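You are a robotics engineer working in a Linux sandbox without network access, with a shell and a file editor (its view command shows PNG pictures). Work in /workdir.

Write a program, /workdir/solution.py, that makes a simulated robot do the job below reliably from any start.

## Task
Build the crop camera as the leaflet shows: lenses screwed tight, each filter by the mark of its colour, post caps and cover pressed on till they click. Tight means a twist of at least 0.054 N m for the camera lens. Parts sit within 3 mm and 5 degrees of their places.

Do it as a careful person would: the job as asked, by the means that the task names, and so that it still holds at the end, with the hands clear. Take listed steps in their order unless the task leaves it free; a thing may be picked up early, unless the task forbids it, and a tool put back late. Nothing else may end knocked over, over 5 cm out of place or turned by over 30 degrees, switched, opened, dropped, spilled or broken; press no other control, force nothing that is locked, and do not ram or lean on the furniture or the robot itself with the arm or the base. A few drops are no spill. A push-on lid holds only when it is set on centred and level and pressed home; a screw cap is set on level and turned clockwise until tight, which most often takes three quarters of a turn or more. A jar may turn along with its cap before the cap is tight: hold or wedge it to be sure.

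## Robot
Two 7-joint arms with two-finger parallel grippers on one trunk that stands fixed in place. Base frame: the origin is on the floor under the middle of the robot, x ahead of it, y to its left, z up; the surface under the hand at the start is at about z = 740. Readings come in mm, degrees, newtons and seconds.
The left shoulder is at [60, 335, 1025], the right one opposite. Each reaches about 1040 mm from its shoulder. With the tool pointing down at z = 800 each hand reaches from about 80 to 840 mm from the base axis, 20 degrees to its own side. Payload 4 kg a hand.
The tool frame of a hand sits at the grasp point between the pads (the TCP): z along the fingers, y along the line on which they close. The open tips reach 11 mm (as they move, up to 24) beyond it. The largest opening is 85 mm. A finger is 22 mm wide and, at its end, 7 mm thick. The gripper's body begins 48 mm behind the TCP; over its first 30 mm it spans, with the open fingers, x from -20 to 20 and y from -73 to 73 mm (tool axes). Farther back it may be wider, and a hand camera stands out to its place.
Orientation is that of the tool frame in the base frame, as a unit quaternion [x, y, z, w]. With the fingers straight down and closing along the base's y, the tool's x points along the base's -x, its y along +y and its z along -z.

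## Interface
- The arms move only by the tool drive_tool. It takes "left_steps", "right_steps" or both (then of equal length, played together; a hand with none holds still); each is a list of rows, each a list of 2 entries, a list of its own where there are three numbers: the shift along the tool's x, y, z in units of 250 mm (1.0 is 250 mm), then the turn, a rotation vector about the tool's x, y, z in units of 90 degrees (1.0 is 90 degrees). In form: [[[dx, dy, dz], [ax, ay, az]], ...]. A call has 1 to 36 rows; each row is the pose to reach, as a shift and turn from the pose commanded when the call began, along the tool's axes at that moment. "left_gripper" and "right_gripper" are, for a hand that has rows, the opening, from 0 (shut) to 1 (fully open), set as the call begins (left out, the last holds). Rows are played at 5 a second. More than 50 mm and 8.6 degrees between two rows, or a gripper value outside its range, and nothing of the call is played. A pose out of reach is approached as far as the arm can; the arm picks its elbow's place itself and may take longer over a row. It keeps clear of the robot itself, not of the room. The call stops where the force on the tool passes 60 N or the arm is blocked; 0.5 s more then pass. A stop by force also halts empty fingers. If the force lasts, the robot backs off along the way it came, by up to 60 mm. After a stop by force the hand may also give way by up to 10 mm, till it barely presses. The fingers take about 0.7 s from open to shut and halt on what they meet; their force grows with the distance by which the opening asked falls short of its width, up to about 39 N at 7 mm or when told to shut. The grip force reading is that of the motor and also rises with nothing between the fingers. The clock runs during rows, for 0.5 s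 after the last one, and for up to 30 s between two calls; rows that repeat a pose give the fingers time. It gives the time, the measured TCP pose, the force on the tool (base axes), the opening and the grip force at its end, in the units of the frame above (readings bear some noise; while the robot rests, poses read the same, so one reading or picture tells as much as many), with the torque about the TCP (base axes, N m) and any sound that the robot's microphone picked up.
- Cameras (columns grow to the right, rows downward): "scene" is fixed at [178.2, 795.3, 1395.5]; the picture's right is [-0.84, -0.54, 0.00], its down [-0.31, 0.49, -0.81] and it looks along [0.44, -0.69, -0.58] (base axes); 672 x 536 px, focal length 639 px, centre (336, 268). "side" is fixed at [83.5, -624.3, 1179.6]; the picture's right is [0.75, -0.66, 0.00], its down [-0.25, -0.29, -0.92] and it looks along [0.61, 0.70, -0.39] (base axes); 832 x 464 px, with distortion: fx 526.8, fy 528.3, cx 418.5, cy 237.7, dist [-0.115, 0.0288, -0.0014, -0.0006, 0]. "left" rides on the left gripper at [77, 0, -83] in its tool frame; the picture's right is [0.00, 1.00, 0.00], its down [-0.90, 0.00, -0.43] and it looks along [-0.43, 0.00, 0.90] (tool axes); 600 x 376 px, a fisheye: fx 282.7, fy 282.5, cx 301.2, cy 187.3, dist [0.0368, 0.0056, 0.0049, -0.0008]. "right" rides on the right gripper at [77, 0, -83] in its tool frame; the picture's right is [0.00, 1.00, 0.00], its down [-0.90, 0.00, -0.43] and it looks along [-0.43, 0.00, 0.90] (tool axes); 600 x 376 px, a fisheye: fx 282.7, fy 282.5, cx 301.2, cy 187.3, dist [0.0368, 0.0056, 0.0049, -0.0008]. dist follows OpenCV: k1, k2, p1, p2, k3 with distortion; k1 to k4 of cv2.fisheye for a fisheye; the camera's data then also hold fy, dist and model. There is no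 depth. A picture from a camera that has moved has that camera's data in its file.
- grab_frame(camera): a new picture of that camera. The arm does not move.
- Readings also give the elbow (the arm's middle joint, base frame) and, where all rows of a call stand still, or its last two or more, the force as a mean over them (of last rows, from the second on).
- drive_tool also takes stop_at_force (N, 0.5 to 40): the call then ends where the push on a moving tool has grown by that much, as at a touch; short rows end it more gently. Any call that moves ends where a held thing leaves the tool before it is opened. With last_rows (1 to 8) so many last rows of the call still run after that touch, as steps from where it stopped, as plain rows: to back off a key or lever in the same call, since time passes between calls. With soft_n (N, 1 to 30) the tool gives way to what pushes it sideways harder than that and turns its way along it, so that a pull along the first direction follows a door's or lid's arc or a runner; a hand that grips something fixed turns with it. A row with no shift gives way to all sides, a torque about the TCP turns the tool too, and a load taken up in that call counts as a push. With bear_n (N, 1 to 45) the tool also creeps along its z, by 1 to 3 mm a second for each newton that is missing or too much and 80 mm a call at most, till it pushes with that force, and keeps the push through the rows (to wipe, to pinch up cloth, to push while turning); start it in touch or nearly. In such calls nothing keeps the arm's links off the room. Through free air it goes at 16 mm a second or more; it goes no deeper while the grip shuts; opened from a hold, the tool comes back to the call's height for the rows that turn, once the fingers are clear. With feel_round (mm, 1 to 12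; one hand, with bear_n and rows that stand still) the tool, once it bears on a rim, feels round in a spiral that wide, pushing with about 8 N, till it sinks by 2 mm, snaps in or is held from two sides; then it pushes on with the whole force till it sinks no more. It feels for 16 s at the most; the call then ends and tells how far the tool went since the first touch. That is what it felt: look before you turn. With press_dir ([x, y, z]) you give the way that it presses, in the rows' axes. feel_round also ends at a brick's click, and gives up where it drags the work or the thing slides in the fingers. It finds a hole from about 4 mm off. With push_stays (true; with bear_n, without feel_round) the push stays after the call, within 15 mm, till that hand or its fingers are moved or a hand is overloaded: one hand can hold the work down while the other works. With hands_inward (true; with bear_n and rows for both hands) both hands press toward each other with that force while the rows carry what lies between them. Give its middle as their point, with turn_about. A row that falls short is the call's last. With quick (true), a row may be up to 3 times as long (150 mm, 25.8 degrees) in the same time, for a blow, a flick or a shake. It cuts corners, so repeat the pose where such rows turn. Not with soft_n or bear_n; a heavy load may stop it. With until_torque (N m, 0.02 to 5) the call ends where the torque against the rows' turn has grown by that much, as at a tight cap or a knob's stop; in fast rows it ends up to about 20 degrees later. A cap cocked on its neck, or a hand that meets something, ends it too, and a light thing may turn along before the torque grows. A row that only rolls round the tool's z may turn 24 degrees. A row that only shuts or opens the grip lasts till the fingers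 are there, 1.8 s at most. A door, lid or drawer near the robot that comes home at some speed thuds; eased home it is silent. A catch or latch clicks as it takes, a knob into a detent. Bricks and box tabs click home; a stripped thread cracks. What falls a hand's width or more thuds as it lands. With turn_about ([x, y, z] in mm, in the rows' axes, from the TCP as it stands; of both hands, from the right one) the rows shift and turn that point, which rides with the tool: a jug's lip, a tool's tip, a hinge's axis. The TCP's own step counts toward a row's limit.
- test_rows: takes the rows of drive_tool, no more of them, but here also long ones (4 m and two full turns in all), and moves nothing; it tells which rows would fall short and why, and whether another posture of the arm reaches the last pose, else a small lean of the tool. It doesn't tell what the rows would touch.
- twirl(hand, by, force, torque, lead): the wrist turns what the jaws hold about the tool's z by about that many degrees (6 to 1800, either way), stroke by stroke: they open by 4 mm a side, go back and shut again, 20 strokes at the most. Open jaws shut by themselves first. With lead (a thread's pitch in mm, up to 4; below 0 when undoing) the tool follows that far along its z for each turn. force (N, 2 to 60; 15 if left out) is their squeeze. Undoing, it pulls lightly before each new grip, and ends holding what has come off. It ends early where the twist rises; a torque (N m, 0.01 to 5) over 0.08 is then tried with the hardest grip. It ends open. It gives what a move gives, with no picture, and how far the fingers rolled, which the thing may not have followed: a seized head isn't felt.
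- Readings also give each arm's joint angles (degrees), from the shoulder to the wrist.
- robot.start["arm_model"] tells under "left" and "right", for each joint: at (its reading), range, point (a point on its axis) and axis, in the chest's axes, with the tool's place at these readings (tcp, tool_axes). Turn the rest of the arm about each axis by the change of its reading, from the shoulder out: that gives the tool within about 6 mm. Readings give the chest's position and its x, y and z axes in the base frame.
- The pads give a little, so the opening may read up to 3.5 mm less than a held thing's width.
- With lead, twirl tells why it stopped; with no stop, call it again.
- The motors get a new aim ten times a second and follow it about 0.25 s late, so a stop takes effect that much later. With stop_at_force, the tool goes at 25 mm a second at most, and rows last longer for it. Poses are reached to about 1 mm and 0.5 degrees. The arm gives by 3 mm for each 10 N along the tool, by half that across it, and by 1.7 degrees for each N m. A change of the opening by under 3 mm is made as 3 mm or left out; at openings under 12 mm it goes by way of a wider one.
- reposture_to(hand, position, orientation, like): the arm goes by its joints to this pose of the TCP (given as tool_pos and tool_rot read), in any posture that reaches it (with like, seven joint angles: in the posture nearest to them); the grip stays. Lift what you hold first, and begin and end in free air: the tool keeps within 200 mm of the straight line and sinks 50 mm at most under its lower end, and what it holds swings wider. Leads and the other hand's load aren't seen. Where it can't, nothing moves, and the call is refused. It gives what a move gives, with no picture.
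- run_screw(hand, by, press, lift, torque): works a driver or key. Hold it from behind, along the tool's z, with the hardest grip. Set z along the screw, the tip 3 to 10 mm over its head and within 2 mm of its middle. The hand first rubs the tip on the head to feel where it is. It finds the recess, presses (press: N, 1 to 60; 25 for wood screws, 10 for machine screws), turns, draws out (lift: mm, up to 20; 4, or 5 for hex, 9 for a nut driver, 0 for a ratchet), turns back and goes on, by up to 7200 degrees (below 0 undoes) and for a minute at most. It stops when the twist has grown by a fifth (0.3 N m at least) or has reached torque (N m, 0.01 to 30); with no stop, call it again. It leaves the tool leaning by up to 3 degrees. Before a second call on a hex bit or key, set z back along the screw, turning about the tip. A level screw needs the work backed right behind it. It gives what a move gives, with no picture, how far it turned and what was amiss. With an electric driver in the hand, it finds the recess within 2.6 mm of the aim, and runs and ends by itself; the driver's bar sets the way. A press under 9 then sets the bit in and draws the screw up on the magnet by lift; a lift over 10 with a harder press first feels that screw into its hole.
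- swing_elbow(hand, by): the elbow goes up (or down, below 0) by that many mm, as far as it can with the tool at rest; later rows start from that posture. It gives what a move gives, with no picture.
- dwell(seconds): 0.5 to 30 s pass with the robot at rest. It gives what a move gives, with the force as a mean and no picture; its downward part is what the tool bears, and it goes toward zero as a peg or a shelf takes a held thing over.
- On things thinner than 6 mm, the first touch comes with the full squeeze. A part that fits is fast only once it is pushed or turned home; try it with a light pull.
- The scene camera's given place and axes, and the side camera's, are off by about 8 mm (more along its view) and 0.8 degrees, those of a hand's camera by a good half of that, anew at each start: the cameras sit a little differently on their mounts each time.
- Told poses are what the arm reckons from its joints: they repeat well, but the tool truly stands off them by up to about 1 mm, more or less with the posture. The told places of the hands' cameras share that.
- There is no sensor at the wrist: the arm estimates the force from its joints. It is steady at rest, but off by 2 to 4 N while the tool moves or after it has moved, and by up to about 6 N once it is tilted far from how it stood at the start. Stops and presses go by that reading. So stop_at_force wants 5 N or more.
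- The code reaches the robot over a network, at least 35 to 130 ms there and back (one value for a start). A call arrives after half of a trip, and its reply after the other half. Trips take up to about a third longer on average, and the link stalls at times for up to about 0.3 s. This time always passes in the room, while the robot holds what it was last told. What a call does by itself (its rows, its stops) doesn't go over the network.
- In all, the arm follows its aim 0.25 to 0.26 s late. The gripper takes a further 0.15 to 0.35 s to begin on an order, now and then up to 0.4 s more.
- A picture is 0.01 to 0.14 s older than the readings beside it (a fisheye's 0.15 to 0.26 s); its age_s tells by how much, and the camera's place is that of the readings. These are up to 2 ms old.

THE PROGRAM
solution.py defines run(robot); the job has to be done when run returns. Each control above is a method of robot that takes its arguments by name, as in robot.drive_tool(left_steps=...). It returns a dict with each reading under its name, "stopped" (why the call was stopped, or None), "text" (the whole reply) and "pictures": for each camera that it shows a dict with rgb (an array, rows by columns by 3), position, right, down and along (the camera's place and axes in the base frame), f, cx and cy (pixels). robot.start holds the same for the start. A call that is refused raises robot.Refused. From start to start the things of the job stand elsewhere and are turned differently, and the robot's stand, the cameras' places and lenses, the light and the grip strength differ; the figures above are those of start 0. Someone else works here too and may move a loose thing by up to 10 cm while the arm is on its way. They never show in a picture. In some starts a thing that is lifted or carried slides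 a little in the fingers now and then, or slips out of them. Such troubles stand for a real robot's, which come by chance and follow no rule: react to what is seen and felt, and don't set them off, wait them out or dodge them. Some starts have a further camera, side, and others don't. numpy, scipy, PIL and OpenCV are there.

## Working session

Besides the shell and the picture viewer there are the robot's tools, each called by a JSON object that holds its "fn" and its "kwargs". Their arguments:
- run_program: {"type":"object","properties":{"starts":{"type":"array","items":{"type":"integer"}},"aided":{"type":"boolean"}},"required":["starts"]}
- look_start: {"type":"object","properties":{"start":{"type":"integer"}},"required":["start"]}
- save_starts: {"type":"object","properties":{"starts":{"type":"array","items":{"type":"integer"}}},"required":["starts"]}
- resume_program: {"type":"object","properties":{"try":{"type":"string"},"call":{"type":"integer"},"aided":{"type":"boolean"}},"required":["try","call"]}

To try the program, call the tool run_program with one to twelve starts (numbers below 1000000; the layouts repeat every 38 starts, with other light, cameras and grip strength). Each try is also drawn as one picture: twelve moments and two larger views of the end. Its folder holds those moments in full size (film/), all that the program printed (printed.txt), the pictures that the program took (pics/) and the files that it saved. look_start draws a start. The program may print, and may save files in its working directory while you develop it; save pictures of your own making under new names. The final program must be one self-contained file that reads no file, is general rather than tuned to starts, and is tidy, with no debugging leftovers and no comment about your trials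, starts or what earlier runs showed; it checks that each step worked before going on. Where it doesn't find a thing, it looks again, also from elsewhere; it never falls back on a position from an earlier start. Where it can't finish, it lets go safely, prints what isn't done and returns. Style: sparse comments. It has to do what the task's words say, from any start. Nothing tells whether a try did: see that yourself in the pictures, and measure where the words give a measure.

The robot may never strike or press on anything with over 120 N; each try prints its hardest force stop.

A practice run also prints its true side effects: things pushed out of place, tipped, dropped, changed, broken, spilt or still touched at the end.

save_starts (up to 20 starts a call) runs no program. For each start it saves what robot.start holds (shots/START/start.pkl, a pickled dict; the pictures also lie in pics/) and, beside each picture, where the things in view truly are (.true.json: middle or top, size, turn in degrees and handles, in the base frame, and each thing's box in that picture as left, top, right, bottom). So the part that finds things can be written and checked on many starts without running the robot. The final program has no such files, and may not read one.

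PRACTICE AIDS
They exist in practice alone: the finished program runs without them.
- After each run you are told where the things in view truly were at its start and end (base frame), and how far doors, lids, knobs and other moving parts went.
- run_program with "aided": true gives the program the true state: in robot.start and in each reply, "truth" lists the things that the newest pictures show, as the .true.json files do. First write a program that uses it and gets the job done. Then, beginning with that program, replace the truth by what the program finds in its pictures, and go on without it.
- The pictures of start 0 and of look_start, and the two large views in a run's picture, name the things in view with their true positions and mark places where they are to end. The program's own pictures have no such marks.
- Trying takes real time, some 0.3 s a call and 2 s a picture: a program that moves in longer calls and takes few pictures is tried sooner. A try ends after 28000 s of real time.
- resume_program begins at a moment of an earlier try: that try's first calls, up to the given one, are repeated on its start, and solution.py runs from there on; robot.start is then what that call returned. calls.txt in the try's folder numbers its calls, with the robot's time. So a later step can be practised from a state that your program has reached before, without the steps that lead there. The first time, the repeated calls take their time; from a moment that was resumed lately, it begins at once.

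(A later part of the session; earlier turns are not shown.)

```bash
cd /workdir && ls && wc -l src/*.py && cat src/a_geom.py
```

```text
exp
pics
runs
shots
solution.py
src
start0
tools
v
  281 src/a_geom.py
  172 src/b_vision.py
  277 src/c_find.py
  238 src/d_arm.py
  175 src/e_plan.py
  449 src/f_job.py
  111 src/z_dev.py
 1703 total
"""Builds the crop camera: board, lens mount, post caps, lenses, filters, cover.

Lengths are in mm and angles in degrees; a pose is a 4 x 4 matrix in the base frame.
"""
from collections import namedtuple
from functools import lru_cache
from itertools import permutations, product

import cv2
import numpy as np
from scipy.optimize import least_squares
from scipy.spatial.transform import Rotation

TABLE = 740.0
X, Y, Z = np.eye(3)


class Trouble(Exception):
    """A step did not work out."""


# ---------------------------------------------------------------- poses

def shift(*offset):
    pose = np.eye(4)
    pose[:3, 3] = np.hstack(offset)
    return pose


def turn(vector):
    pose = np.eye(4)
    pose[:3, :3] = cv2.Rodrigues(np.radians(np.asarray(vector, float)))[0]
    return pose


def turn_of(pose):
    return Rotation.from_matrix(pose[:3, :3]).as_rotvec(degrees=True)


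def spot(pose):
    return pose[..., :3, 3]


def at(position, pose):
    pose = pose.copy()
    pose[..., :3, 3] = position
    return pose


def inverse(pose):
    return np.linalg.inv(pose)


def apply(pose, points):
    return points @ np.swapaxes(pose[..., :3, :3], -1, -2) + (
        spot(pose) if pose.ndim == 2 else spot(pose)[:, None])


def norm(vectors):
    return np.linalg.norm(vectors, axis=-1)


def unit(vectors):
    return vectors / (norm(vectors)[..., None] + 1e-12)


def heading(vectors):
    return np.degrees(np.arctan2(vectors[..., 1], vectors[..., 0]))


def angle(a, b):
    return np.degrees(np.arccos(np.clip((unit(a) * unit(b)).sum(-1), -1, 1)))


def wrap(degrees):
    return (degrees + 180) % 360 - 180


def swing(a, b):
    """The shortest turn that takes direction a to direction b."""
    return turn(unit(np.cross(a, b)) * angle(a, b))


def down(yaw, pitch=0.0, roll=0.0):
    """Tool pointing down; a positive pitch raises the side of the camera."""
    return turn(Z * yaw) @ turn(X * roll) @ turn(Y * (pitch + 180))


# ---------------------------------------------------------------- shapes

BLUE, DARK, GREY, WHITE, WOOD, GREEN, RED, PURPLE, YELLOW, ORANGE, OTHER = (1 << i for i in range(11))
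ANY = (1 << 11) - 1
UNSEEN = 0

Prism = namedtuple("Prism", "x y half_x half_y bottom top corner tint")


def box(length, width, bottom, top, tint, x=0.0, y=0.0, corner=1.0):
    return Prism(x, y, length / 2, width / 2, bottom, top, corner, tint)


def rod(diameter, bottom, top, tint, x=0.0, y=0.0):
    return box(diameter, diameter, bottom, top, tint, x, y, diameter / 2)


def support(prism, normals):
    core = np.array([prism.half_x, prism.half_y]) - prism.corner
    return np.array(prism[:2]) + np.sign(normals) * core + normals * prism.corner


@lru_cache(None)
def rim(prism, step):
    """Points round a prism and their outward normals."""
    if prism.corner == prism.half_x:
        count = 4 * max(3, round(prism.corner * 3 / step))
        angles = (np.arange(count) + 0.5) * 2 * np.pi / count
        normals = np.c_[np.cos(angles), np.sin(angles)]
        return support(prism, normals), normals
    half = np.array([prism.half_x, prism.half_y])
    points, normals = [], []
    for normal in np.array([[1.0, 0], [0, 1], [-1, 0], [0, -1]]):
        along = np.abs(normal[::-1]) * (half - prism.corner - step / 8)
        count = max(3, round(2 * norm(along) / step))
        points.append(prism[:2] + normal * half + np.linspace(-1, 1, count)[:, None] * along)
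        normals.append(np.tile(normal, (count, 1)))
    return np.vstack(points), np.vstack(normals)


def lifted(points, height):
    return np.c_[points, np.broadcast_to(height, len(points))]


class Shape:
    """Upright prisms in a part's own frame. Marks are flat patches on its top faces."""

    def __init__(self, name, solids, marks=(), step=5.0, creases=False, tint=None):
        self.name, self.solids, self.marks = name, solids, marks
        self.step, self.creases = step, creases
        self.table = np.array(solids, float)
        self.tint = tint or solids[0].tint
        self.length, self.width = 2 * self.table[:, 2:4].max(0)
        self.round = solids[0].corner == solids[0].half_x
        self.bottom, self.top = self.table[:, 4].min(), self.table[:, 5].max()
        self.hull = np.vstack([lifted(rim(s, 6.0)[0], z) for s in solids for z in (s.bottom, s.top)])
        self.radius = norm(self.hull).max()
        self.cloud = np.vstack([self.surface(s) for s in solids])

    @staticmethod
    def surface(prism, step=1.5):
        span = lambda a, b: np.linspace(a, b, int((b - a) / step) + 2)
        grid = np.dstack(np.meshgrid(span(-prism.half_x, prism.half_x), span(-prism.half_y, prism.half_y)))
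        beyond = np.abs(grid) - [prism.half_x, prism.half_y] + prism.corner
        face = grid[norm(np.maximum(beyond, 0)) <= prism.corner] + prism[:2]
        wall = [lifted(rim(prism, step)[0], z) for z in span(prism.bottom, prism.top)]
        return np.vstack([lifted(face, prism.bottom), lifted(face, prism.top)] + wall)

    def edges(self, eye):
        """Outline as seen from eye, as rows of point, tangent, outward direction and tint."""
        rows = [np.zeros((0, 10))]

        def add(points, height, normals, rise, tint):
            tangents = lifted(normals[:, ::-1] * [-1, 1], 0)
            rows.append(np.c_[lifted(points, height), tangents, lifted(normals, rise), np.full(len(points), tint)])

        for solid in (s for s in self.solids if s.tint):
            points, normals = rim(solid, self.step)
            facing = ((eye[:2] - points) * normals).sum(1) > 0
            for height, rise in ((solid.top, 1), (solid.bottom, -1)):
                seen = (eye[2] - height) * rise > 0
                outline = facing != seen
                add(points[outline], height, normals[outline], rise, solid.tint)
                if seen and self.creases:
                    add(points[facing], height, normals[facing], 0, ANY)
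            heights = np.arange(solid.bottom + 1.5, solid.top - 1, self.step * 0.6)
            for side in (1, -1) if facing.any() else ():
                point = np.array(solid[:2])
                for _ in range(3):
                    normal = unit(point - eye[:2])[::-1] * [-side, side]
                    point = support(solid, normal)
                rows.append(np.array([[*point, z, *Z, *normal, 0, solid.tint] for z in heights]).reshape(-1, 10))
        for mark in (m for m in self.marks if eye[2] > m.top):
            add(rim(mark, self.step)[0], mark.top, rim(mark, self.step)[1], 0, mark.tint)
        return np.vstack(rows)

    def entries(self, eye, points):
        """How far beyond each point its line of sight enters each solid (inf: it misses)."""
        x, y, half_x, half_y, bottom, top, corner, _ = self.table.T
        rays = unit(points - eye)[:, None] + 1e-9
        ends = (np.array([[x - half_x, y - half_y, bottom], [x + half_x, y + half_y, top]]).transpose(0, 2, 1)
                - eye)[:, None] / rays
        near, far = ends.min(0).max(2), ends.max(0).min(2)
        offset, flat = eye[:2] - np.c_[x, y], rays[..., :2]
        a, b = (flat ** 2).sum(2), (flat * offset).sum(2)
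        root = np.sqrt(np.maximum(b * b - a * ((offset ** 2).sum(1) - corner ** 2), 0))
        near = np.where(corner == half_x, np.maximum(near, (-b - root) / a), near)
        far = np.where(corner == half_x, np.minimum(far, (-b + root) / a), far)
        return np.where((near < far) & (far > 0), near - norm(points - eye)[:, None], np.inf)


PORTS = (-57, -19, 19, 57)
POSTS = (-86, 86)
BANDS = {"green": GREEN, "red": RED, "purple": PURPLE, "yellow": YELLOW}
BRASS = WOOD | YELLOW | ORANGE
RUDDY = WOOD | RED | ORANGE
BLACK = DARK | GREY
PALE = WHITE | GREY

JIG = Shape(
    "jig",
    [box(269.3, 109.4, -9, 0, WOOD)]
    + [box(38, 11, 0, 6, UNSEEN, x, y) for x in (-68, 68) for y in (-33, 33)]
    + [box(11, 48, 0, 6, UNSEEN, x) for x in (-109.5, 109.5)],
    [rod(5.7, 0, 1.5, PALE | BLUE | DARK, x, y) for x in (-124, 124) for y in (-44, 44)], 7.0)
BACK = Shape(
    "camera back",
    [box(206, 54, 0, 8, PALE | BLUE | DARK, corner=2), box(200, 48, 8, 11, UNSEEN)]
    + [rod(10, 11, 16, BRASS, x) for x in POSTS] + [rod(5, 16, 37, UNSEEN, x) for x in POSTS]
    + [rod(8, 11, 16, BRASS, x, y) for x in (-38, 38) for y in (-18, 18)] + [rod(3, 16, 20, UNSEEN, 38, -18)],
    step=6.0)
BOARD = Shape(
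    "board",
    [box(188, 44, -0.8, 0.8, GREEN)] + [box(18, 7, 0.8, 10.2, PALE, 0, y, 0.2) for y in (-18.5, 18.5)]
    + [box(14, 6, 0.8, 2.5, UNSEEN, x, 18) for x in PORTS],
    [rod(6, 0, 0.8, ANY, x) for x in POSTS] + [box(8, 8, 0, 1.6, PALE, x, corner=0.2) for x in PORTS])
MOUNT = Shape(
    "lens mount", [box(188, 26, -5, 5, BLACK, corner=2)],
    [rod(12.5, 0, 5, ANY, x) for x in PORTS] + [rod(6, 0, 5, ANY, x) for x in POSTS], creases=True)
COVER = Shape(
    "cover", [box(206, 54, -21.5, 21.5, PALE)], [rod(20, 0, 21.5, ANY, x) for x in PORTS], 6.0, True)
CAP = Shape("post cap", [rod(13.4, -7, 5, RUDDY), rod(15, 1.5, 7, RUDDY)], (), 3.0, True, ORANGE)
LENS = Shape(
    "lens", [rod(17.7, -5.5, 11.5, BLACK), rod(11, -11.5, -5.5, BLACK | WHITE)], [rod(12, 0, 11.5, ANY)], 3.0, True)
FILTERS = {tint: Shape(name + " filter", [rod(25, -6, 6, tint)], [rod(14, 0, 6, ANY)], 4.0, True)
           for name, tint in BANDS.items()}
RACK_HOLES = (-67.5, -22.5, 22.5, 67.5)
RACK = Shape("rack", [box(190, 36, -10, 0, PALE, corner=3)], [rod(12.5, 0, 0, ANY, x) for x in RACK_HOLES], 7.0)
TRAY = Shape("tray", [box(155, 146, -4, 0, WOOD)] + [box(10, 146, 0, 8, WOOD, x) for x in (-72.5, 72.5)], (), 8.0, True)
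LEAFLET = Shape("leaflet", [box(420, 297, -3, 0, PALE, y=148.5)], step=12.0)
LEAN = 61


class Thing:
    def __init__(self, shape, pose, quality=0.0):
        self.shape, self.pose, self.quality = shape, pose, quality

    def moved(self, motion):
        return Thing(self.shape, motion @ self.pose, self.quality)

    @property
    def position(self):
        return spot(self.pose)

    @property
    def hull(self):
        return apply(self.pose, self.shape.hull)

    def near(self, other, gap):
        return norm(self.position - other.position) < self.shape.radius + other.shape.radius + gap


def resting(shape, xy, attitude, floor=TABLE):
    return Thing(shape, at((*xy, floor - apply(at(0, attitude), shape.hull)[:, 2].min()), attitude))


def fingertip(opening):
    """How far the fingertips reach beyond the TCP."""
    return np.sqrt(57.5 ** 2 - (opening / 2 - 5.5) ** 2) - 33.3


def finger_blocks(opening):
    """Corners of the convex blocks that make up the fingers, in the tool frame."""
    gap, tip = opening / 2, fingertip(opening)
    profiles = (
        (11, ((gap, tip), (gap + 7, tip), (gap + 7, tip - 39), (gap, tip - 39))),
        (8, ((gap + 7, tip - 7), (gap + 12, tip - 8), (gap + 17, tip - 42), (gap + 2, tip - 42))),
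        (19.5, ((gap + 1, tip - 47), (gap + 8, tip - 43), (gap + 14, tip - 47), (20, -88), (4, -88))),
        (13.5, ((gap + 5, tip - 43), (gap + 25, tip - 45), (gap + 32, tip - 49),
                (64 + gap * 0.25, -75 - gap * 0.4), (50, -105), (10, -100))),
        (38, ((0, -72), (30, -72), (38, -90), (0, -90))))
    return [np.array([(x, side * y, z) for x in (-half, half) for y, z in profile])
            for half, profile in profiles for side in (-1, 1)]
```

```bash
cd /workdir && cat src/b_vision.py
```

```text
# ---------------------------------------------------------------- pictures

CAMERA = shift(77, 0, -83) @ turn(Z * 90) @ turn(X * -25.5)


def project(lens, points):
    """Fisheye projection of points given in the camera frame."""
    radius = np.hypot(points[..., 0], points[..., 1]) + 1e-9
    theta = np.minimum(np.arctan2(radius, points[..., 2]), 1.6)
    scale = theta * np.polyval([*lens["dist"][::-1], 1], theta ** 2) / radius
    return points[..., :2] * scale[..., None] * (lens["f"], lens["fy"]) + (lens["cx"], lens["cy"])


def silhouette(lens, points, mask):
    chords = points[:, None] + (np.roll(points, len(points) // 3, 0) - points)[:, None] * [[0], [1 / 3], [2 / 3]]
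    outline = cv2.convexHull(np.round(project(lens, chords.reshape(-1, 3)) * 4).astype(np.int32))
    return cv2.fillConvexPoly(mask, outline, 1, shift=2)


def blind_area(lens, opening, offset):
    """The pixels that show the fingers or lie outside the image circle."""
    rows, columns = lens["rgb"].shape[:2]
    mask = cv2.circle(np.ones((rows, columns), np.uint8), (columns // 2, rows // 2), 312, 0, -1)
    for block in finger_blocks(opening):
        silhouette(lens, apply(inverse(CAMERA @ offset), block), mask)
    return mask


def chroma(rgb):
    level = rgb.mean(2)
    a = (rgb[..., 0] - rgb[..., 1]) / (level + 10)
    b = (rgb[..., 2] - (rgb[..., 0] + rgb[..., 1]) / 2) / (level + 10)
    return level, np.hypot(a, b), np.degrees(np.arctan2(b, a))


def classify(rgb):
    level, strength, hue = chroma(rgb)
    within = lambda low, high, least: ((hue - low) % 360 < high - low) & (strength > least) & (level > 28)
    rules = (
        (within(150, 225, 0.25), GREEN), (within(35, 92, 0.33), PURPLE), (within(-35, 0, 0.4), RED),
        (within(-58, -35, 0.56), ORANGE), (within(-100, -58, 0.56), YELLOW), (within(-100, -30, 0.17), WOOD),
        (level < 48, DARK), (within(92, 150, 0.3) & (level > 58), BLUE), (within(92, 150, 0.2) & (level > 95), BLUE),
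        (level > 122, WHITE), (strength < 0.5, GREY))
    return np.select(*zip(*rules), OTHER).astype(np.uint16)


def sample(image, pixels, smooth=False):
    grid = pixels.reshape(len(pixels), -1, 2).astype(np.float32)
    values = cv2.remap(image, grid, None, cv2.INTER_LINEAR if smooth else cv2.INTER_NEAREST)
    return values.reshape(pixels.shape[:-1] + image.shape[2:])


class View:
    """A hand camera's picture, balanced so that the table always has the same colour."""

    def __init__(self, picture, tool, opening, offset):
        self.picture, self.opening = picture, opening
        axes = Rotation.from_matrix(np.array([picture["right"], picture["down"], picture["along"]]).T)
        self.tool = at(spot(tool), turn(axes.as_rotvec(degrees=True)) @ inverse(CAMERA))
        self.told = self.tool @ CAMERA
        self.pose = self.told @ offset
        blind = cv2.dilate(blind_area(picture, opening, offset), np.ones((3, 3))) > 0
        rgb = cv2.GaussianBlur(picture["rgb"].astype(np.float32), (0, 0), 0.7)
        level, strength, hue = chroma(rgb)
        table = (hue > 100) & (hue < 150) & (strength > 0.15) & (level > 55) & ~blind
        if table.sum() > 2000:
            rgb *= np.float32([90, 120, 150]) / np.median(rgb[table], 0)
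        self.rgb = rgb
        self.labels = np.where(blind, UNSEEN, classify(rgb)).astype(np.uint16)

    def pixels(self, points):
        return project(self.picture, apply(inverse(self.pose), points))

    def share_seen(self, thing):
        return (sample(self.labels, self.pixels(thing.hull)) != UNSEEN).mean()

    def labels_without(self, things):
        mask = np.zeros(self.labels.shape, np.uint8)
        for thing in things:
            silhouette(self.picture, apply(inverse(self.pose), thing.hull), mask)
        return np.where(cv2.dilate(mask, np.ones((3, 3))), UNSEEN, self.labels).astype(np.uint16)

    def outline(self, things, others):
        """The edges of things that should show in this picture."""
        eye, parts = spot(self.pose), []
        for thing in things:
            rows = thing.shape.edges(apply(inverse(thing.pose), eye))
            rows[:, :9] = (rows[:, :9].reshape(-1, 3) @ thing.pose[:3, :3].T).reshape(-1, 9)
            parts.append(rows + np.r_[thing.position, np.zeros(7)])
        rows = np.vstack(parts)
        tints = rows[:, 9].astype(np.uint16)
        probes = rows[:, :3] + 0.3 * rows[:, 6:9]
        keep = sample(self.labels, self.pixels(probes)) != UNSEEN
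        for thing in (*things, *others):
            local = inverse(thing.pose)
            depth = thing.shape.entries(apply(local, eye), apply(local, probes))
            keep &= depth.min(1) > -1.2
            if thing in things:
                alike = tints[:, None] == thing.shape.table[:, 7]
                keep &= ~(alike & np.isfinite(depth)).any(1)
        return rows[keep, :3], rows[keep, 3:6], rows[keep, 6:9], tints[keep]

    def find_edges(self, points, tangents, outward, tints, reach, nudge=0):
        """Looks across each expected edge for the real one: normals, offsets (px), found."""
        pixels = self.pixels(points)
        along = unit(self.pixels(points + 0.1 * tangents) - pixels)
        normals = along[:, ::-1] * [-1, 1]
        normals *= np.sign(((self.pixels(points + 0.1 * outward) - pixels) * normals).sum(1))[:, None]
        steps = np.arange(-round(2 * reach) - 5, round(2 * reach) + 6) / 2
        line = (pixels + nudge)[:, None] + steps[:, None] * normals[:, None]
        profile = sum(sample(self.rgb, line + k * along[:, None], True) for k in (-1, 0, 1)) / 3
        contrast = norm(profile[:, 4:-2] - profile[:, 2:-4])
        labels = sample(self.labels, line)
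        member = (labels & tints[:, None]) > 0
        inside, outside = member[:, :-6] | member[:, 1:-5], member[:, 6:] & member[:, 5:-1]
        fitting = inside & (~outside | (tints == ANY)[:, None]) & (labels[:, 6:] != UNSEEN)
        steps = steps[3:-3]
        peak = (contrast >= np.roll(contrast, 1, 1)) & (contrast >= np.roll(contrast, -1, 1))
        merit = contrast * peak * np.where(fitting, 1, 0.25) * (1 - 0.6 * (steps / steps[-1]) ** 2)
        row, best = np.arange(len(points)), merit[:, 1:-1].argmax(1) + 1
        a, b, c = (contrast[row, best + k] for k in (-1, 0, 1))
        offsets = steps[best] + 0.25 * np.clip((a - c) / np.minimum(a - 2 * b + c, -1e-6), -1, 1)
        trust = np.where(fitting[row, best], 1, 0.3) * peak[row, best] * np.clip((b - 3) / 8, 0, 1)
        return normals, offsets, trust


Fit = namedtuple("Fit", "motion quality count information")


def fit(things, views, slack, others=(), reach=5.0, axes=np.eye(3)):
    """Moves things together onto the edges in the pictures.

    slack is the doubt about their pose: three shifts and three turns along axes. Further unknowns are how far
    outlines seem to swell in the light at hand, and how many pixels each picture is out of line with the first.
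    """
    others = [other for other in others if other not in things and other.near(things[0], 40)]
    pivot = shift(things[0].position)
    prior = np.diag(1 / np.square([*slack, 0.3, 0.01, 0.01] + [0.6, 0.6] * (len(views) - 1)))
    state, motion = np.zeros(len(prior)), np.eye(4)
    for span in reach * np.array([1, 0.7, 0.45, 0.25, 0.1, 0.1]):
        moved = [thing.moved(motion) for thing in things]
        rows = [np.zeros((0, len(state) + 3))]
        for view, nudge, which in zip(views, state[7:].reshape(-1, 2), np.eye(len(views))):
            points, tangents, outward, tints = view.outline(moved, others)
            if len(points):
                width = max(1.5, span * view.picture["f"] / np.median(norm(points - spot(view.pose))))
                normals, offsets, trust = view.find_edges(points, tangents, outward, tints, width, nudge)
                slope = np.stack([((view.pixels(points + 0.1 * e) - view.pixels(points - 0.1 * e)) * normals).sum(1)
                                  for e in (X, Y, Z)], 1) / 0.2
                lever = np.radians(np.cross(points - moved[0].position, slope))
                swell = tints != ANY
                rows.append(np.c_[slope @ axes, lever @ axes, swell, np.kron(which, normals),
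                                  offsets - swell * state[6], trust, np.full(len(points), width)])
        rows = np.vstack(rows)
        jacobian, (offsets, trust, width) = rows[:, :-3], rows[:, -3:].T
        step = np.zeros(len(state))
        for scale in (1, 0.6, 0.4, 0.4):
            weight = 2 * trust / (1 + ((offsets - jacobian @ step) / (scale * width)) ** 2) ** 2
            information = jacobian.T @ (jacobian * weight[:, None])
            step = np.linalg.solve(information + prior, jacobian.T @ (weight * offsets) - prior @ state)
        state += step
        motion = shift(axes @ state[:3]) @ pivot @ turn(axes @ state[3:6]) @ inverse(pivot)
    undue_swell = state[6] - np.clip(state[6], -0.5, 0.5)
    agreement = trust * np.exp(-0.5 * ((offsets - jacobian @ step + undue_swell * jacobian[:, 6]) / 0.7) ** 2)
    return Fit(motion, agreement.sum() / (len(rows) + 6), len(rows), information[:7, :7])


def refine(thing, views, slack, others=(), reach=5.0, axes=np.eye(3)):
    result = fit([thing], views, slack, others, reach, axes)
    return Thing(thing.shape, result.motion @ thing.pose, result.quality)
```

```bash
cd /workdir && cat src/c_find.py
```

```text
# ---------------------------------------------------------------- finding things

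class Chart:
    """A level grid on which pictures are laid out as seen from above."""

    def __init__(self, low, high, cell):
        self.cell = cell
        self.grid = np.dstack(np.meshgrid(*(np.arange(a, b, cell) for a, b in zip(low, high)), indexing="ij"))

    def layers(self, views, hidden, tint, height):
        """For each view: +1 where it shows the tint, -1 where another, 0 where it cannot tell."""
        points = np.dstack([self.grid, np.full(self.grid.shape[:2], height)])
        for view in views:
            labels = sample(view.labels_without(hidden), view.pixels(points))
            steepness = (view.pose[2, 3] - height) / norm(points - spot(view.pose))
            seen = (labels != UNSEEN) & (steepness > 0.42)
            yield np.float32(np.where(labels & tint, 1, -1) * seen), steepness ** 4 * seen

    def blend(self, views, hidden, tint, height):
        signs, weights = np.array(list(self.layers(views, hidden, tint, height))).swapaxes(0, 1)
        return np.float32((signs * weights).sum(0) / (weights.sum(0) + 1e-3))

    def stencil(self, patches, yaw):
        """A filter made of rectangles or discs (length, width, offset, weight), each lying on the last."""
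        reach = int(max(np.hypot(p[0] / 2, p[1] / 2 + abs(p[2])) for p in patches) / self.cell) + 1
        steps = np.arange(-reach, reach + 1) * self.cell
        u, v = np.moveaxis(np.dstack(np.meshgrid(steps, steps, indexing="ij")) @ turn(Z * yaw)[:2, :2], 2, 0)
        zones = np.zeros(u.shape, int)
        for zone, (length, width, offset, _) in enumerate(patches, 1):
            inside = (abs(u) < length / 2) & (abs(v - offset) < width / 2) if width else np.hypot(u, v) < length / 2
            zones[inside] = zone
        return np.float32(sum(p[3] * (zones == k) / (zones == k).sum() for k, p in enumerate(patches, 1)))

    def peaks(self, layers, patches, yaws, allowed, least, spacing, most):
        """The best matches of a stencil, as place and yaw."""
        best, best_yaw = np.full(self.grid.shape[:2], -9.0), np.zeros(self.grid.shape[:2])
        for layer, yaw in product(layers, yaws):
            score = cv2.filter2D(layer, -1, self.stencil(patches, yaw), borderType=cv2.BORDER_CONSTANT)
            best_yaw[score > best] = yaw
            best = np.maximum(best, score)
        best[~allowed(self.grid)] = -9
        found = []
        while best.max() > least and len(found) < most:
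            cell = np.unravel_index(best.argmax(), best.shape)
            found.append((self.grid[cell], best_yaw[cell]))
            best[norm(self.grid - self.grid[cell]) < spacing] = -9
        return found


BENCH_AREA = ((150, -750), (1120, 750))


def nearest_views(views, thing, count):
    """The views that show a thing most fully and from nearest by."""
    def merit(view):
        return view.share_seen(thing) ** 2 / norm(thing.position - spot(view.pose))
    return [view for view in sorted(views, key=merit, reverse=True)[:count] if merit(view) > 0] or views[:1]


def best_of(guesses, views, slack, others, reach, bias=lambda thing: 0):
    fits = [refine(guess, views, slack, others, reach) for guess in guesses]
    return max(fits, key=lambda thing: thing.quality + bias(thing))


def table_top(views):
    """A test for whether places lie on the table."""
    chart = Chart(*BENCH_AREA, 8)
    blue = cv2.morphologyEx(np.uint8(chart.blend(views, (), BLUE, TABLE) > 0.5), cv2.MORPH_OPEN, np.ones((5, 5)))
    corners = cv2.convexHull(np.float32(chart.grid[blue > 0]))[:, 0]
    inward = unit(np.roll(corners, -1, 0) - corners)[:, ::-1] * [-1, 1]
    return lambda places: (places @ inward.T - (corners * inward).sum(1)).min(-1) > 25


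def find_leaflet(views):
    chart = Chart(*BENCH_AREA, 6)
    patches = ((480, 150, 35, -0.6), (420, 110, 55, 1))
    ahead = lambda places: (places[..., 0] > 450) & (places[..., 0] < 980) & (abs(places[..., 1]) < 550)
    peaks = chart.peaks([chart.blend(views, (), ANY & ~BLUE & ~WOOD, TABLE + 3)], patches, range(-135, -44, 3),
                        ahead, 1.0, 60, 1)
    for place, yaw in peaks:
        guess = Thing(LEAFLET, shift(place, TABLE + 2) @ turn(Z * yaw) @ turn(X * LEAN))
        return refine(guess, views, (12, 12, 0.5, 1, 1, 3), reach=10)


def find_long(shape, views, others, allowed, area=BENCH_AREA):
    """The best match for one of the big things, or None."""
    chart = Chart(*area, 3)
    hidden = [t for t in others if t.shape not in (JIG, TRAY) and (t.shape.tint & shape.tint or t.shape is LEAFLET)]
    patches = [(shape.length + 24, shape.width + 24, 0, -0.5), (shape.length, shape.width, 0, 1)]
    if shape is JIG:
        patches.append((196, 50, 0, -0.3))
    if shape is TRAY:
        hidden += [t for t in others if t.shape in (JIG, BOARD, MOUNT)]
    layer = chart.blend(views, hidden, shape.tint, TABLE + (40 if shape is COVER else 7))
    found = []
    for place, yaw in chart.peaks([layer], patches, range(0, 180, 5), allowed, 0.55, 70, 3):
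        guess = resting(shape, place, turn(Z * yaw))
        chosen = nearest_views(views, guess, 3)
        if shape in (BOARD, MOUNT):
            found.append(settle_long(guess.moved(shift(Z * 5)), chosen, others))
        else:
            guesses = [guess] + [Thing(shape, guess.pose @ turn(Z * 90))] * (shape is TRAY)
            found.append(best_of(guesses, chosen, (8, 8, 0.3, 0.1, 0.1, 4), others, 9))
    least = 0.2 if shape is JIG else 0.3
    return max((t for t in found if t.quality > least), key=lambda t: t.quality, default=None)


def settle_long(guess, views, others):
    """Fits a board or mount that may lie propped on something, and finds the board's marked side."""
    level = at(guess.position, turn(Z * heading(guess.pose[:, 0])))
    guesses = [guess.pose] + [level @ turn(X * roll) for roll in (-28, 0, 28)]
    fits = [refine(Thing(guess.shape, pose), views, (8, 8, 6, 15, 5, 4), others, 8, level[:3, :3]) for pose in guesses]
    best = max(fits, key=lambda thing: thing.quality)
    if best.shape is BOARD:
        turned = Thing(BOARD, best.pose @ turn(Z * 180), best.quality)
        best = max(best, turned, key=lambda board: read_marks(board, views)[1:].sum())
    return best


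def read_marks(board, views):
    """How much of each band colour (rows) shows at each of the board's marks (columns)."""
    patch = np.array([[(port + x, y, 1) for x in range(-6, 7, 2) for y in (-19, -18, -17)] for port in PORTS])
    labels = np.hstack([sample(view.labels, view.pixels(apply(board.pose, patch))) for view in views])
    tints = [tint | WOOD * (tint == YELLOW) for tint in BANDS.values()]
    return np.array([((labels & tint) > 0).mean(1) for tint in tints])


def floors(places, things):
    """The height of whatever lies at each of the places."""
    tops = np.full(len(places), TABLE)
    for thing in (t for t in things if t.shape in (JIG, TRAY, RACK, BOARD, BACK, MOUNT)):
        local = inverse(thing.pose)
        depths = thing.shape.entries(apply(local, np.r_[places[0], 5000]), apply(local, lifted(places, TABLE)))
        tops = np.maximum(tops, TABLE - depths.min(1))
    return tops


def coverage(thing, views):
    """The share of a small part that shows its colour."""
    points = apply(thing.pose, 0.8 * thing.shape.hull)
    labels = np.hstack([sample(view.labels, view.pixels(points)) for view in views])
    return ((labels & thing.shape.solids[0].tint) > 0).sum() / max((labels != UNSEEN).sum(), len(points) / 2)


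def right_end_up(thing, views):
    """The cap or filter, turned over if the end that shows is not the one supposed. The open end is dark inside."""
    if thing.shape is LENS:
        return thing
    facing, view = max(((unit(spot(view.pose) - thing.position) @ thing.pose[:3, 2] * view.share_seen(thing), view)
                        for view in views), key=lambda pair: abs(pair[0]))
    circle = rim(rod(2, 0, 0, ANY), 0.5)[0]
    inner, outer = (np.median(sample(view.rgb, view.pixels(apply(
        thing.pose, lifted(circle * radius, np.copysign(thing.shape.top, facing)))), True).mean(1))
        for radius in ((1, 5) if thing.shape is CAP else (8.2, 11)))
    wrong = abs(facing) > 0.4 and (inner < 0.7 * outer) == (facing > 0)
    return Thing(thing.shape, thing.pose @ turn(X * 180 * wrong), thing.quality)


def refine_small(thing, views, others, reach=4):
    """Fits a small part, keeping it as level as it is."""
    lean = abs(wrap(4 * angle(thing.pose[:3, 2], Z))) / 4
    give = 0.3 if lean < 2 else 5
    found = refine(thing, views, (5, 5, give / 5 + 0.2, give, give, 20), others, reach)
    found.quality *= min(1, coverage(found, views) / 0.7) ** 2
    return found


def settle_small(shape, place, views, others):
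    """Fits a small round part that may stand, lie, or lean on something."""
    around = rim(rod(2 * shape.radius, 0, 0, ANY), 4.0)[0]
    floor, *steps = floors(np.vstack([place, place + around]), others)
    lying = [turn(Z * yaw) @ turn(Y * 90) for yaw in range(0, 360 if shape is LENS else 180, 30)]
    stances = [(attitude, 0.05 * (shape is not LENS)) for attitude in lying]
    stances += [(np.eye(4), 0.05 * (shape is LENS))] + [(turn(X * 180), 0.08)] * (shape is LENS)
    if max(steps) > floor + 3:
        uphill = unit(np.r_[around[steps > floor + 3].mean(0), 0])
        stances += [(turn(np.cross(uphill, Z) * 16) @ attitude, doubt + 0.05) for attitude, doubt in stances
                    if not 0.01 < abs(attitude[:3, 2] @ uphill) < 0.6]
    fits = [(refine_small(resting(shape, place, attitude, floor), views, others, 5), doubt) for attitude, doubt in stances]
    finalists = sorted(fits, key=lambda pair: pair[1] - pair[0].quality)[:3]
    best, _ = max(((refine_small(thing, views, others), doubt) for thing, doubt in finalists),
                  key=lambda pair: pair[0].quality - pair[1])
    return right_end_up(best, views)


def find_small(shape, views, others, allowed, count, area=BENCH_AREA):
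    """Up to count parts of one of the small kinds, the surest first."""
    found = []
    for rack in (t for t in others if t.shape is RACK and shape is LENS):
        for hole in RACK_HOLES:
            guess = Thing(LENS, rack.pose @ shift(hole, 0, 4.5))
            chosen = nearest_views(views, guess, 2)
            if coverage(guess, chosen) > 0.55 and all(norm(t.position - guess.position) > 12 for t in others if t.shape is LENS):
                found.append(refine_small(guess, chosen, others, 2))
    chart = Chart(*area, 2)
    hidden = [t for t in others + found if t.shape not in (JIG, TRAY) and (t.shape is not RACK or shape is LENS)]
    layers = [np.maximum(layer, 0) for layer, _ in chart.layers(views, hidden, shape.tint, TABLE + 9)]
    patches = ((shape.width + 22, 0, 0, -0.6), (shape.width + 12, 0, 0, 0), (shape.width, 0, 0, 1))
    for place, _ in chart.peaks(layers, patches, [0], allowed, 0.3, 22, count + 4):
        chosen = nearest_views(views, resting(shape, place, np.eye(4)), 2)
        thing = settle_small(shape, middle_of(shape, place, chosen, hidden), chosen, others)
        if all(norm(thing.position - other.position) > 13 for other in found + [t for t in others if t.shape.round]):
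            found.append(thing)
    return sorted((thing for thing in found if thing.quality > 0.25), key=lambda thing: -thing.quality)[:count]


def middle_of(shape, place, views, hidden):
    """The middle of the patch of a small part's colour about a place."""
    chart = Chart(place - 24, place + 24, 1)
    weight = np.maximum(chart.blend(views, hidden, shape.tint, TABLE + 9), 0) + 1e-6
    for _ in range(3):
        near = weight * (norm(chart.grid - place) < shape.radius + 2)
        place = np.average(chart.grid.reshape(-1, 2), 0, near.ravel())
    return place


def remeasure(thing, views, others):
    """A thing's pose from new pictures, starting from where it was."""
    shape = thing.shape
    if shape.round:
        kept = refine_small(thing, views, others)
        if kept.quality > 0.5 and kept.pose[2, 2] > 0.99:
            return right_end_up(kept, views)
        fresh = settle_small(shape, kept.position[:2], views, others)
        return fresh if fresh.quality > kept.quality - 0.03 * (kept.pose[2, 2] < 0.99) else kept
    slack = (4, 4, 3, 6, 2, 2) if shape in (BOARD, MOUNT) else (4, 4, 0.5, 0.2, 0.2, 2)
    return refine(thing, views, slack, others, 5, thing.pose[:3, :3])


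def find_load(guess, view, others):
    """Where a held part is; it may have slid or swung between the pads."""
    axes, pads = view.tool[:3, :3], view.tool @ shift(Z * 18)
    if guess.shape.round:
        slack, swings = (0.7, 0.3, 0.5, 0.2, 0.3, 0.2), ()
        slides = [pads[:3, :3] @ (X * x) for x in (-4, 4)] + [Z * -3, Z * -6]
    else:
        slack, swings = (2, 0.3, 1, 2, 4, 1), (12, -12, 28, -28)
        slides = [pads[:3, :3] @ (X * x) for x in (-6, 6)] + [Z * -6]
    best = refine(guess, [view], slack, others, 3, axes)
    if best.quality < 0.4:
        for motion in [shift(slide) for slide in slides] + [pads @ turn(Y * a) @ inverse(pads) for a in swings]:
            other = refine(guess.moved(motion), [view], 2 * np.array(slack), others, 4, axes)
            best = other if other.quality > max(best.quality + 0.15, 0.45) else best
    return best


def on_jig(pose):
    """The pose, made level and brought to the height of the jig's plate."""
    return shift(spot(pose)[:2], TABLE - JIG.bottom) @ turn(Z * heading(pose[:, 0]))


def camera_offset(views, jig):
    """How a camera really sits on its mount, and where the jig is, from several views of the jig."""
    sightings = []
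    for view in views:
        group = [jig, Thing(BACK, jig.pose)]
        result = fit(group, [view], (6, 6, 6, 0.5, 0.5, 1), reach=8)
        spread = np.linalg.inv(result.information + np.diag([1e-3] * 6 + [10]))[:6, :6] + np.diag([0.5] * 3 + [0.01] * 3)
        if result.quality > 0.35 and result.count > 40:
            sightings.append((view.told, inverse(view.pose) @ result.motion @ jig.pose,
                              np.linalg.inv(np.linalg.cholesky(spread))))
    if len(sightings) < 2:
        raise Trouble("the jig is not seen well enough")

    def unpack(x):
        return shift(x[:3]) @ turn(x[3:6]), on_jig(at(jig.position + (*x[6:8], 0), turn(Z * x[8]) @ jig.pose))

    def misfit(x):
        offset, pose = unpack(x)
        seen = [(told @ offset @ sighting, scale) for told, sighting, scale in sightings]
        errors = [scale @ np.r_[spot(one) - spot(pose), turn_of(one @ inverse(pose))] for one, scale in seen]
        return np.r_[np.ravel(errors), x[:3] / 5, x[3:6] / 0.5]

    offset, pose = unpack(least_squares(misfit, np.zeros(9), loss="soft_l1").x)
    return offset, Thing(JIG, pose)
```

```bash
cd /workdir && cat src/d_arm.py
```

```text
# ---------------------------------------------------------------- room and arms

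@lru_cache(None)
def pad_points(opening):
    gap, tip = opening / 2, fingertip(opening)
    points = [(x, gap + y, tip - back) for x in np.linspace(-11, 11, 7) for y in (0, 3.5, 7) for back in (0,)]
    points += [(x, gap + y, tip - back) for x in (-11, 11) for y in (0, 7) for back in range(4, 40, 4)]
    points += [(x, gap + 11 + back / 7, tip - back) for x in (-8, -3, 3, 8) for back in range(8, 44, 6)]
    return np.vstack([np.array(points) * (1, side, 1) for side in (-1, 1)])


@lru_cache(None)
def body_points(opening):
    points = []
    for block in finger_blocks(opening)[4:]:
        for face in np.split(block, 2):
            for a, b in zip(face, np.roll(face, 1, 0)):
                line = np.linspace(a, b, int(norm(a - b) / 12) + 1, endpoint=False)
                points += [line, line * (0, 1, 1)]
    for z in range(-90, -380, -25):
        points.append(lifted(rim(rod(90 if z > -160 else 130, 0, 0, ANY), 45.0)[0], z))
    points.append(apply(CAMERA, np.array(list(product(range(-24, 25, 12), range(-24, 25, 12), (3, -35))))))
    return np.unique(np.vstack(points).round(), axis=0)


class Terrain:
    """How high things stand at each place. The finger pads may touch the thing named as skip."""

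    CORNER, SIZE = np.array([50, -800]), (1200, 1600)

    def __init__(self, things, skip=None, floor=TABLE):
        self.bare = np.full(self.SIZE, floor, np.float32)
        self.add(self.bare, [thing for thing in things if thing is not skip])
        self.whole = self.add(self.bare.copy(), [thing for thing in things if thing is skip])
        self.widened = {}

    def cells(self, points):
        cells = np.clip(np.round(points[..., :2] - self.CORNER).astype(int), 0, np.array(self.SIZE) - 1)
        return cells[..., 0], cells[..., 1]

    def add(self, heights, things):
        for thing in things:
            cloud = apply(thing.pose, thing.shape.cloud)
            np.maximum.at(heights, self.cells(cloud), np.float32(cloud[:, 2]))
        return heights

    def headroom(self, poses, points, margin, whole=True):
        """For each pose, the least height of the points over whatever stands within margin of them."""
        if (margin, whole) not in self.widened:
            form = cv2.getStructuringElement(cv2.MORPH_ELLIPSE if 1 < margin < 5 else cv2.MORPH_RECT, (2 * margin + 1,) * 2)
            self.widened[margin, whole] = cv2.dilate(self.whole if whole else self.bare, form)
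        placed = apply(poses, points)
        return (placed[..., 2] - self.widened[margin, whole][self.cells(placed)]).min(-1)

    def crowding(self, poses, width, opening):
        """A cost for each pose of a hand that opens from width to opening: inf where it would touch."""
        pads = np.vstack([pad_points(width), pad_points(opening)])
        room = self.headroom(poses, pads, 1, False)
        cost = np.where(room > 0.7, 1.5 * np.maximum(2 - room, 0), np.inf)
        free = poses[room > 0.7]
        body = self.headroom(free, body_points(opening), 7)
        cost[room > 0.7] += (1.5 * (self.headroom(free, pads, 2, False) < 0.7)
                             + 1.0 * (self.headroom(free, pads, 4, False) < 0.7)
                             + np.where(body > 4, np.maximum(14 - body, 0) / 5, np.inf))
        return cost


def yaw_of(poses):
    x, z = poses[..., :3, 0], poses[..., :3, 2]
    return heading(-x - x[..., 2:] * (z - Z) / (1 - z[..., 2:]))


class Arm:
    REACH = 732

    def __init__(self, robot, side):
        self.robot, self.side = robot, side
        self.sign = 1 if side == "left" else -1
        self.shoulder = np.array(robot.start["chest position"]) + (60, 335 * self.sign, 0)
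        self.offset = np.eye(4)
        self.load = self.width = None
        self.snapped = False
        self.read(robot.start)
        self.aim = self.pose

    def read(self, reply):
        self.pose = shift(reply[self.side + "_tool_pos"])
        self.pose[:3, :3] = Rotation.from_quat(reply[self.side + "_tool_rot"]).as_matrix()
        self.opening = reply[self.side + "_opening"]
        self.force = np.array(reply[self.side + "_force"])
        self.joints = reply[self.side + "_joint angles"]
        self.elbow = reply[self.side + "_elbow"]

    def call(self, name, **arguments):
        try:
            reply = getattr(self.robot, name)(**arguments)
        except self.robot.Refused as refusal:
            raise Trouble(str(refusal))
        self.read(reply)
        self.snapped |= any(sound in reply["text"] for sound in ("snap", "click"))
        return reply

    def look(self):
        picture = self.robot.grab_frame(camera=self.side)["pictures"][self.side]
        return View(picture, self.pose, self.opening, self.offset)

    # reach

    def wrist(self, poses):
        return spot(poses) - 310 * poses[..., :3, 2] - self.shoulder

    def twist(self, poses):
        """The hand's yaw, counted from the middle of the last joint's range."""
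        return wrap(yaw_of(poses) - heading(self.wrist(poses)) - 180)

    def strain(self, poses):
        """A cost for each pose: inf where the arm cannot take it, or only with the wrist nearly straight."""
        wrist, pointing = self.wrist(poses), poses[..., :3, 2]
        span = norm(wrist)
        crook = np.arccos(np.clip((span ** 2 - 78000) / (630 * span), -1, 1))
        dip = np.arcsin(wrist[..., 2] / span) - crook
        forearm = unit(wrist * (1, 1, 0)) * np.cos(dip)[..., None] + Z * np.sin(dip)[..., None]
        bend = angle(wrist, pointing) - np.degrees(crook)
        inward = -self.sign * wrist[..., 1]
        fine = ((span < self.REACH) & (span > 330) & (angle(forearm, pointing) < 108) & (bend > 15)
                & (abs(self.twist(poses)) < 160) & (wrist[..., 0] > np.clip(inward, 100, 215)) & (inward < 620))
        return np.where(fine, np.maximum(span - 705, 0) ** 2 / 500 + np.maximum(inward - 335, 0) / 200
                        + np.maximum(30 - bend, 0) / 10, np.inf)

    def drawn_in(self, pose):
        """The pose, moved toward the shoulder as far as the reach calls for."""
        wrist = self.wrist(pose)
        excess = norm(wrist[:2]) - np.sqrt(max(self.REACH ** 2 - wrist[2] ** 2, 0))
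        return shift(-unit(wrist[:2]) * max(excess, 0), 0) @ pose

    def overlook(self, point, height, twist, pitch):
        """A pose from which the camera sees the point clear of the fingers."""
        attitude = down(heading(point - self.shoulder) + 180 + twist, pitch)
        sight = (attitude @ CAMERA @ turn(X * 12))[:3, 2]
        return self.drawn_in(at(point + sight * height / sight[2] - spot(attitude @ CAMERA), attitude))

    def upright(self, tip, twist, opening):
        """The most upright pose within reach that has the fingertips at tip."""
        toward = unit((self.shoulder - tip) * (1, 1, 0))
        poses = np.array([at(tip, turn(np.cross(Z, toward) * lean) @ down(heading(toward) + twist))
                          for lean in np.arange(0, 15, 0.5)]) @ shift(-Z * fingertip(opening))
        return poses[np.argmax(norm(self.wrist(poses) + Z * 10) < self.REACH)]

    # moving

    def play(self, rows, end, options):
        """Returns whether a stop that was asked for ended the rows."""
        reply = self.call("drive_tool", **{self.side + "_steps": rows}, **options)
        if not reply["stopped"] and "out of reach" not in reply["text"]:
            self.aim = end
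            return False
        self.aim = self.pose
        if "as was asked" not in reply["text"]:
            raise Trouble(f"{self.side} arm: {reply['stopped'] or 'out of reach'}")
        return True

    def drive(self, poses, opening=None, **options):
        poses = np.array(poses)
        if opening is not None:
            options[self.side + "_gripper"] = float(np.clip(opening / 85, 0, 1))
        while len(poses):
            steps = inverse(self.aim) @ poses[:36]
            turns = Rotation.from_matrix(steps[:, :3, :3]).as_rotvec(degrees=True)
            count = np.append(norm(turns) > 155, True).argmax()
            if self.play(np.stack([spot(steps) / 250, turns / 90], 1)[:count].tolist(), poses[count - 1], options):
                return True
            poses = poses[count:]
        return False

    def line(self, goals, step=45.0, degrees=8.3):
        poses = [self.aim]
        for goal in goals:
            start = poses[-1]
            way, spin = spot(goal) - spot(start), turn_of(goal @ inverse(start))
            count = int(max(norm(way) / step, norm(spin) / degrees)) + 1
            poses += [at(spot(start) + way * k / count, turn(spin * k / count) @ start) for k in range(1, count + 1)]
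        return poses[1:]

    def move(self, goal, step=30.0, opening=None, rest=0):
        self.drive(self.line([goal], step) + [goal] * rest, opening)

    def grip(self, opening):
        self.drive([self.aim], opening)

    def creep(self, goal, force=6.0, step=3.0):
        """Goes straight to the goal unless it meets something. Returns how far it fell short."""
        start, way = self.aim, unit(spot(goal) - spot(self.aim))
        if self.drive(self.line([goal], step), stop_at_force=force):
            self.aim = at(spot(start) + way * ((spot(self.pose) - spot(start)) @ way), goal)
        return (spot(goal) - spot(self.pose)) @ way

    def feel(self, radius, force):
        """Bears down and feels round for the hole."""
        self.call("drive_tool", **{self.side + "_steps": [[[0, 0, 0], [0, 0, 0]]] * 3},
                  bear_n=force, feel_round=radius, press_dir=(-self.aim[2, :3]).tolist())
        self.aim = at(spot(self.pose), self.aim)

    def travel(self, goal, terrain, opening=None):
        """Goes to the goal over whatever stands in the way, keeping the last joint within its range."""
        ends = np.array([self.aim, goal])
        twists = self.twist(ends)
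        if abs(twists[0]) > 120 and twists[0] * self.joints[6] * self.sign > 0:
            twists[0] -= 360 * np.sign(twists[0])
        yaws = twists + heading(self.wrist(ends)) + 180
        leans = np.array([turn_of(swing(-Z, pose[:3, 2])) for pose in ends])
        count = int(max(norm(spot(goal) - spot(self.aim)) / 40,
                        np.hypot(yaws[1] - yaws[0], norm(leans[1] - leans[0])) / 7.7)) + 1
        between = lambda pair: np.linspace(*pair, count + 1)
        path = np.array([at(position, turn(lean) @ down(yaw))
                         for position, lean, yaw in zip(between(spot(ends)), between(leans), between(yaws))])
        gaps = {round(self.opening), round(self.opening if opening is None else opening)}
        points = [outline(gap) for gap in gaps for outline in (pad_points, body_points)]
        points = np.vstack(points + ([self.load.hull] if self.load else []))
        floor = apply(path, points)[..., 2].min(1) - TABLE
        lift = np.maximum.reduce([14 - terrain.headroom(path, points, 20), 30 - floor, np.zeros(count + 1)])
        heights = np.pad(path[:, 2, 3] + lift, 1, mode="edge")
        path[:, 2, 3] = np.maximum.reduce([heights[1:-1], heights[:-2] - 12, heights[2:] - 12])
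        stations = [self.drawn_in(pose) for pose in path[bool(lift[0] < 1):-1 if lift[-1] < 1 else None]]
        self.drive(self.line(stations + [goal]) + [goal] * 2, opening)
        error = self.pose @ inverse(goal)
        if norm(spot(self.pose) - spot(goal)) > 2 or norm(turn_of(error)) > 0.8:
            self.aim = self.pose
            self.move(goal, rest=2)
        else:
            self.aim = at(spot(goal) + 0.25 * (spot(self.pose) - spot(goal)), turn(turn_of(error) / 2) @ goal)

    def spin(self, degrees, sink=0.0, **options):
        """Turns clockwise about the tool's own axis while going sink along it."""
        shares = np.linspace(0, 1, int(abs(degrees) / 23) + 2)[1:]
        rows = [[[0, 0, sink * share / 250], [0, 0, degrees * share / 90]] for share in shares]
        return self.play(rows, self.aim @ shift(Z * sink) @ turn(Z * degrees), options)
```

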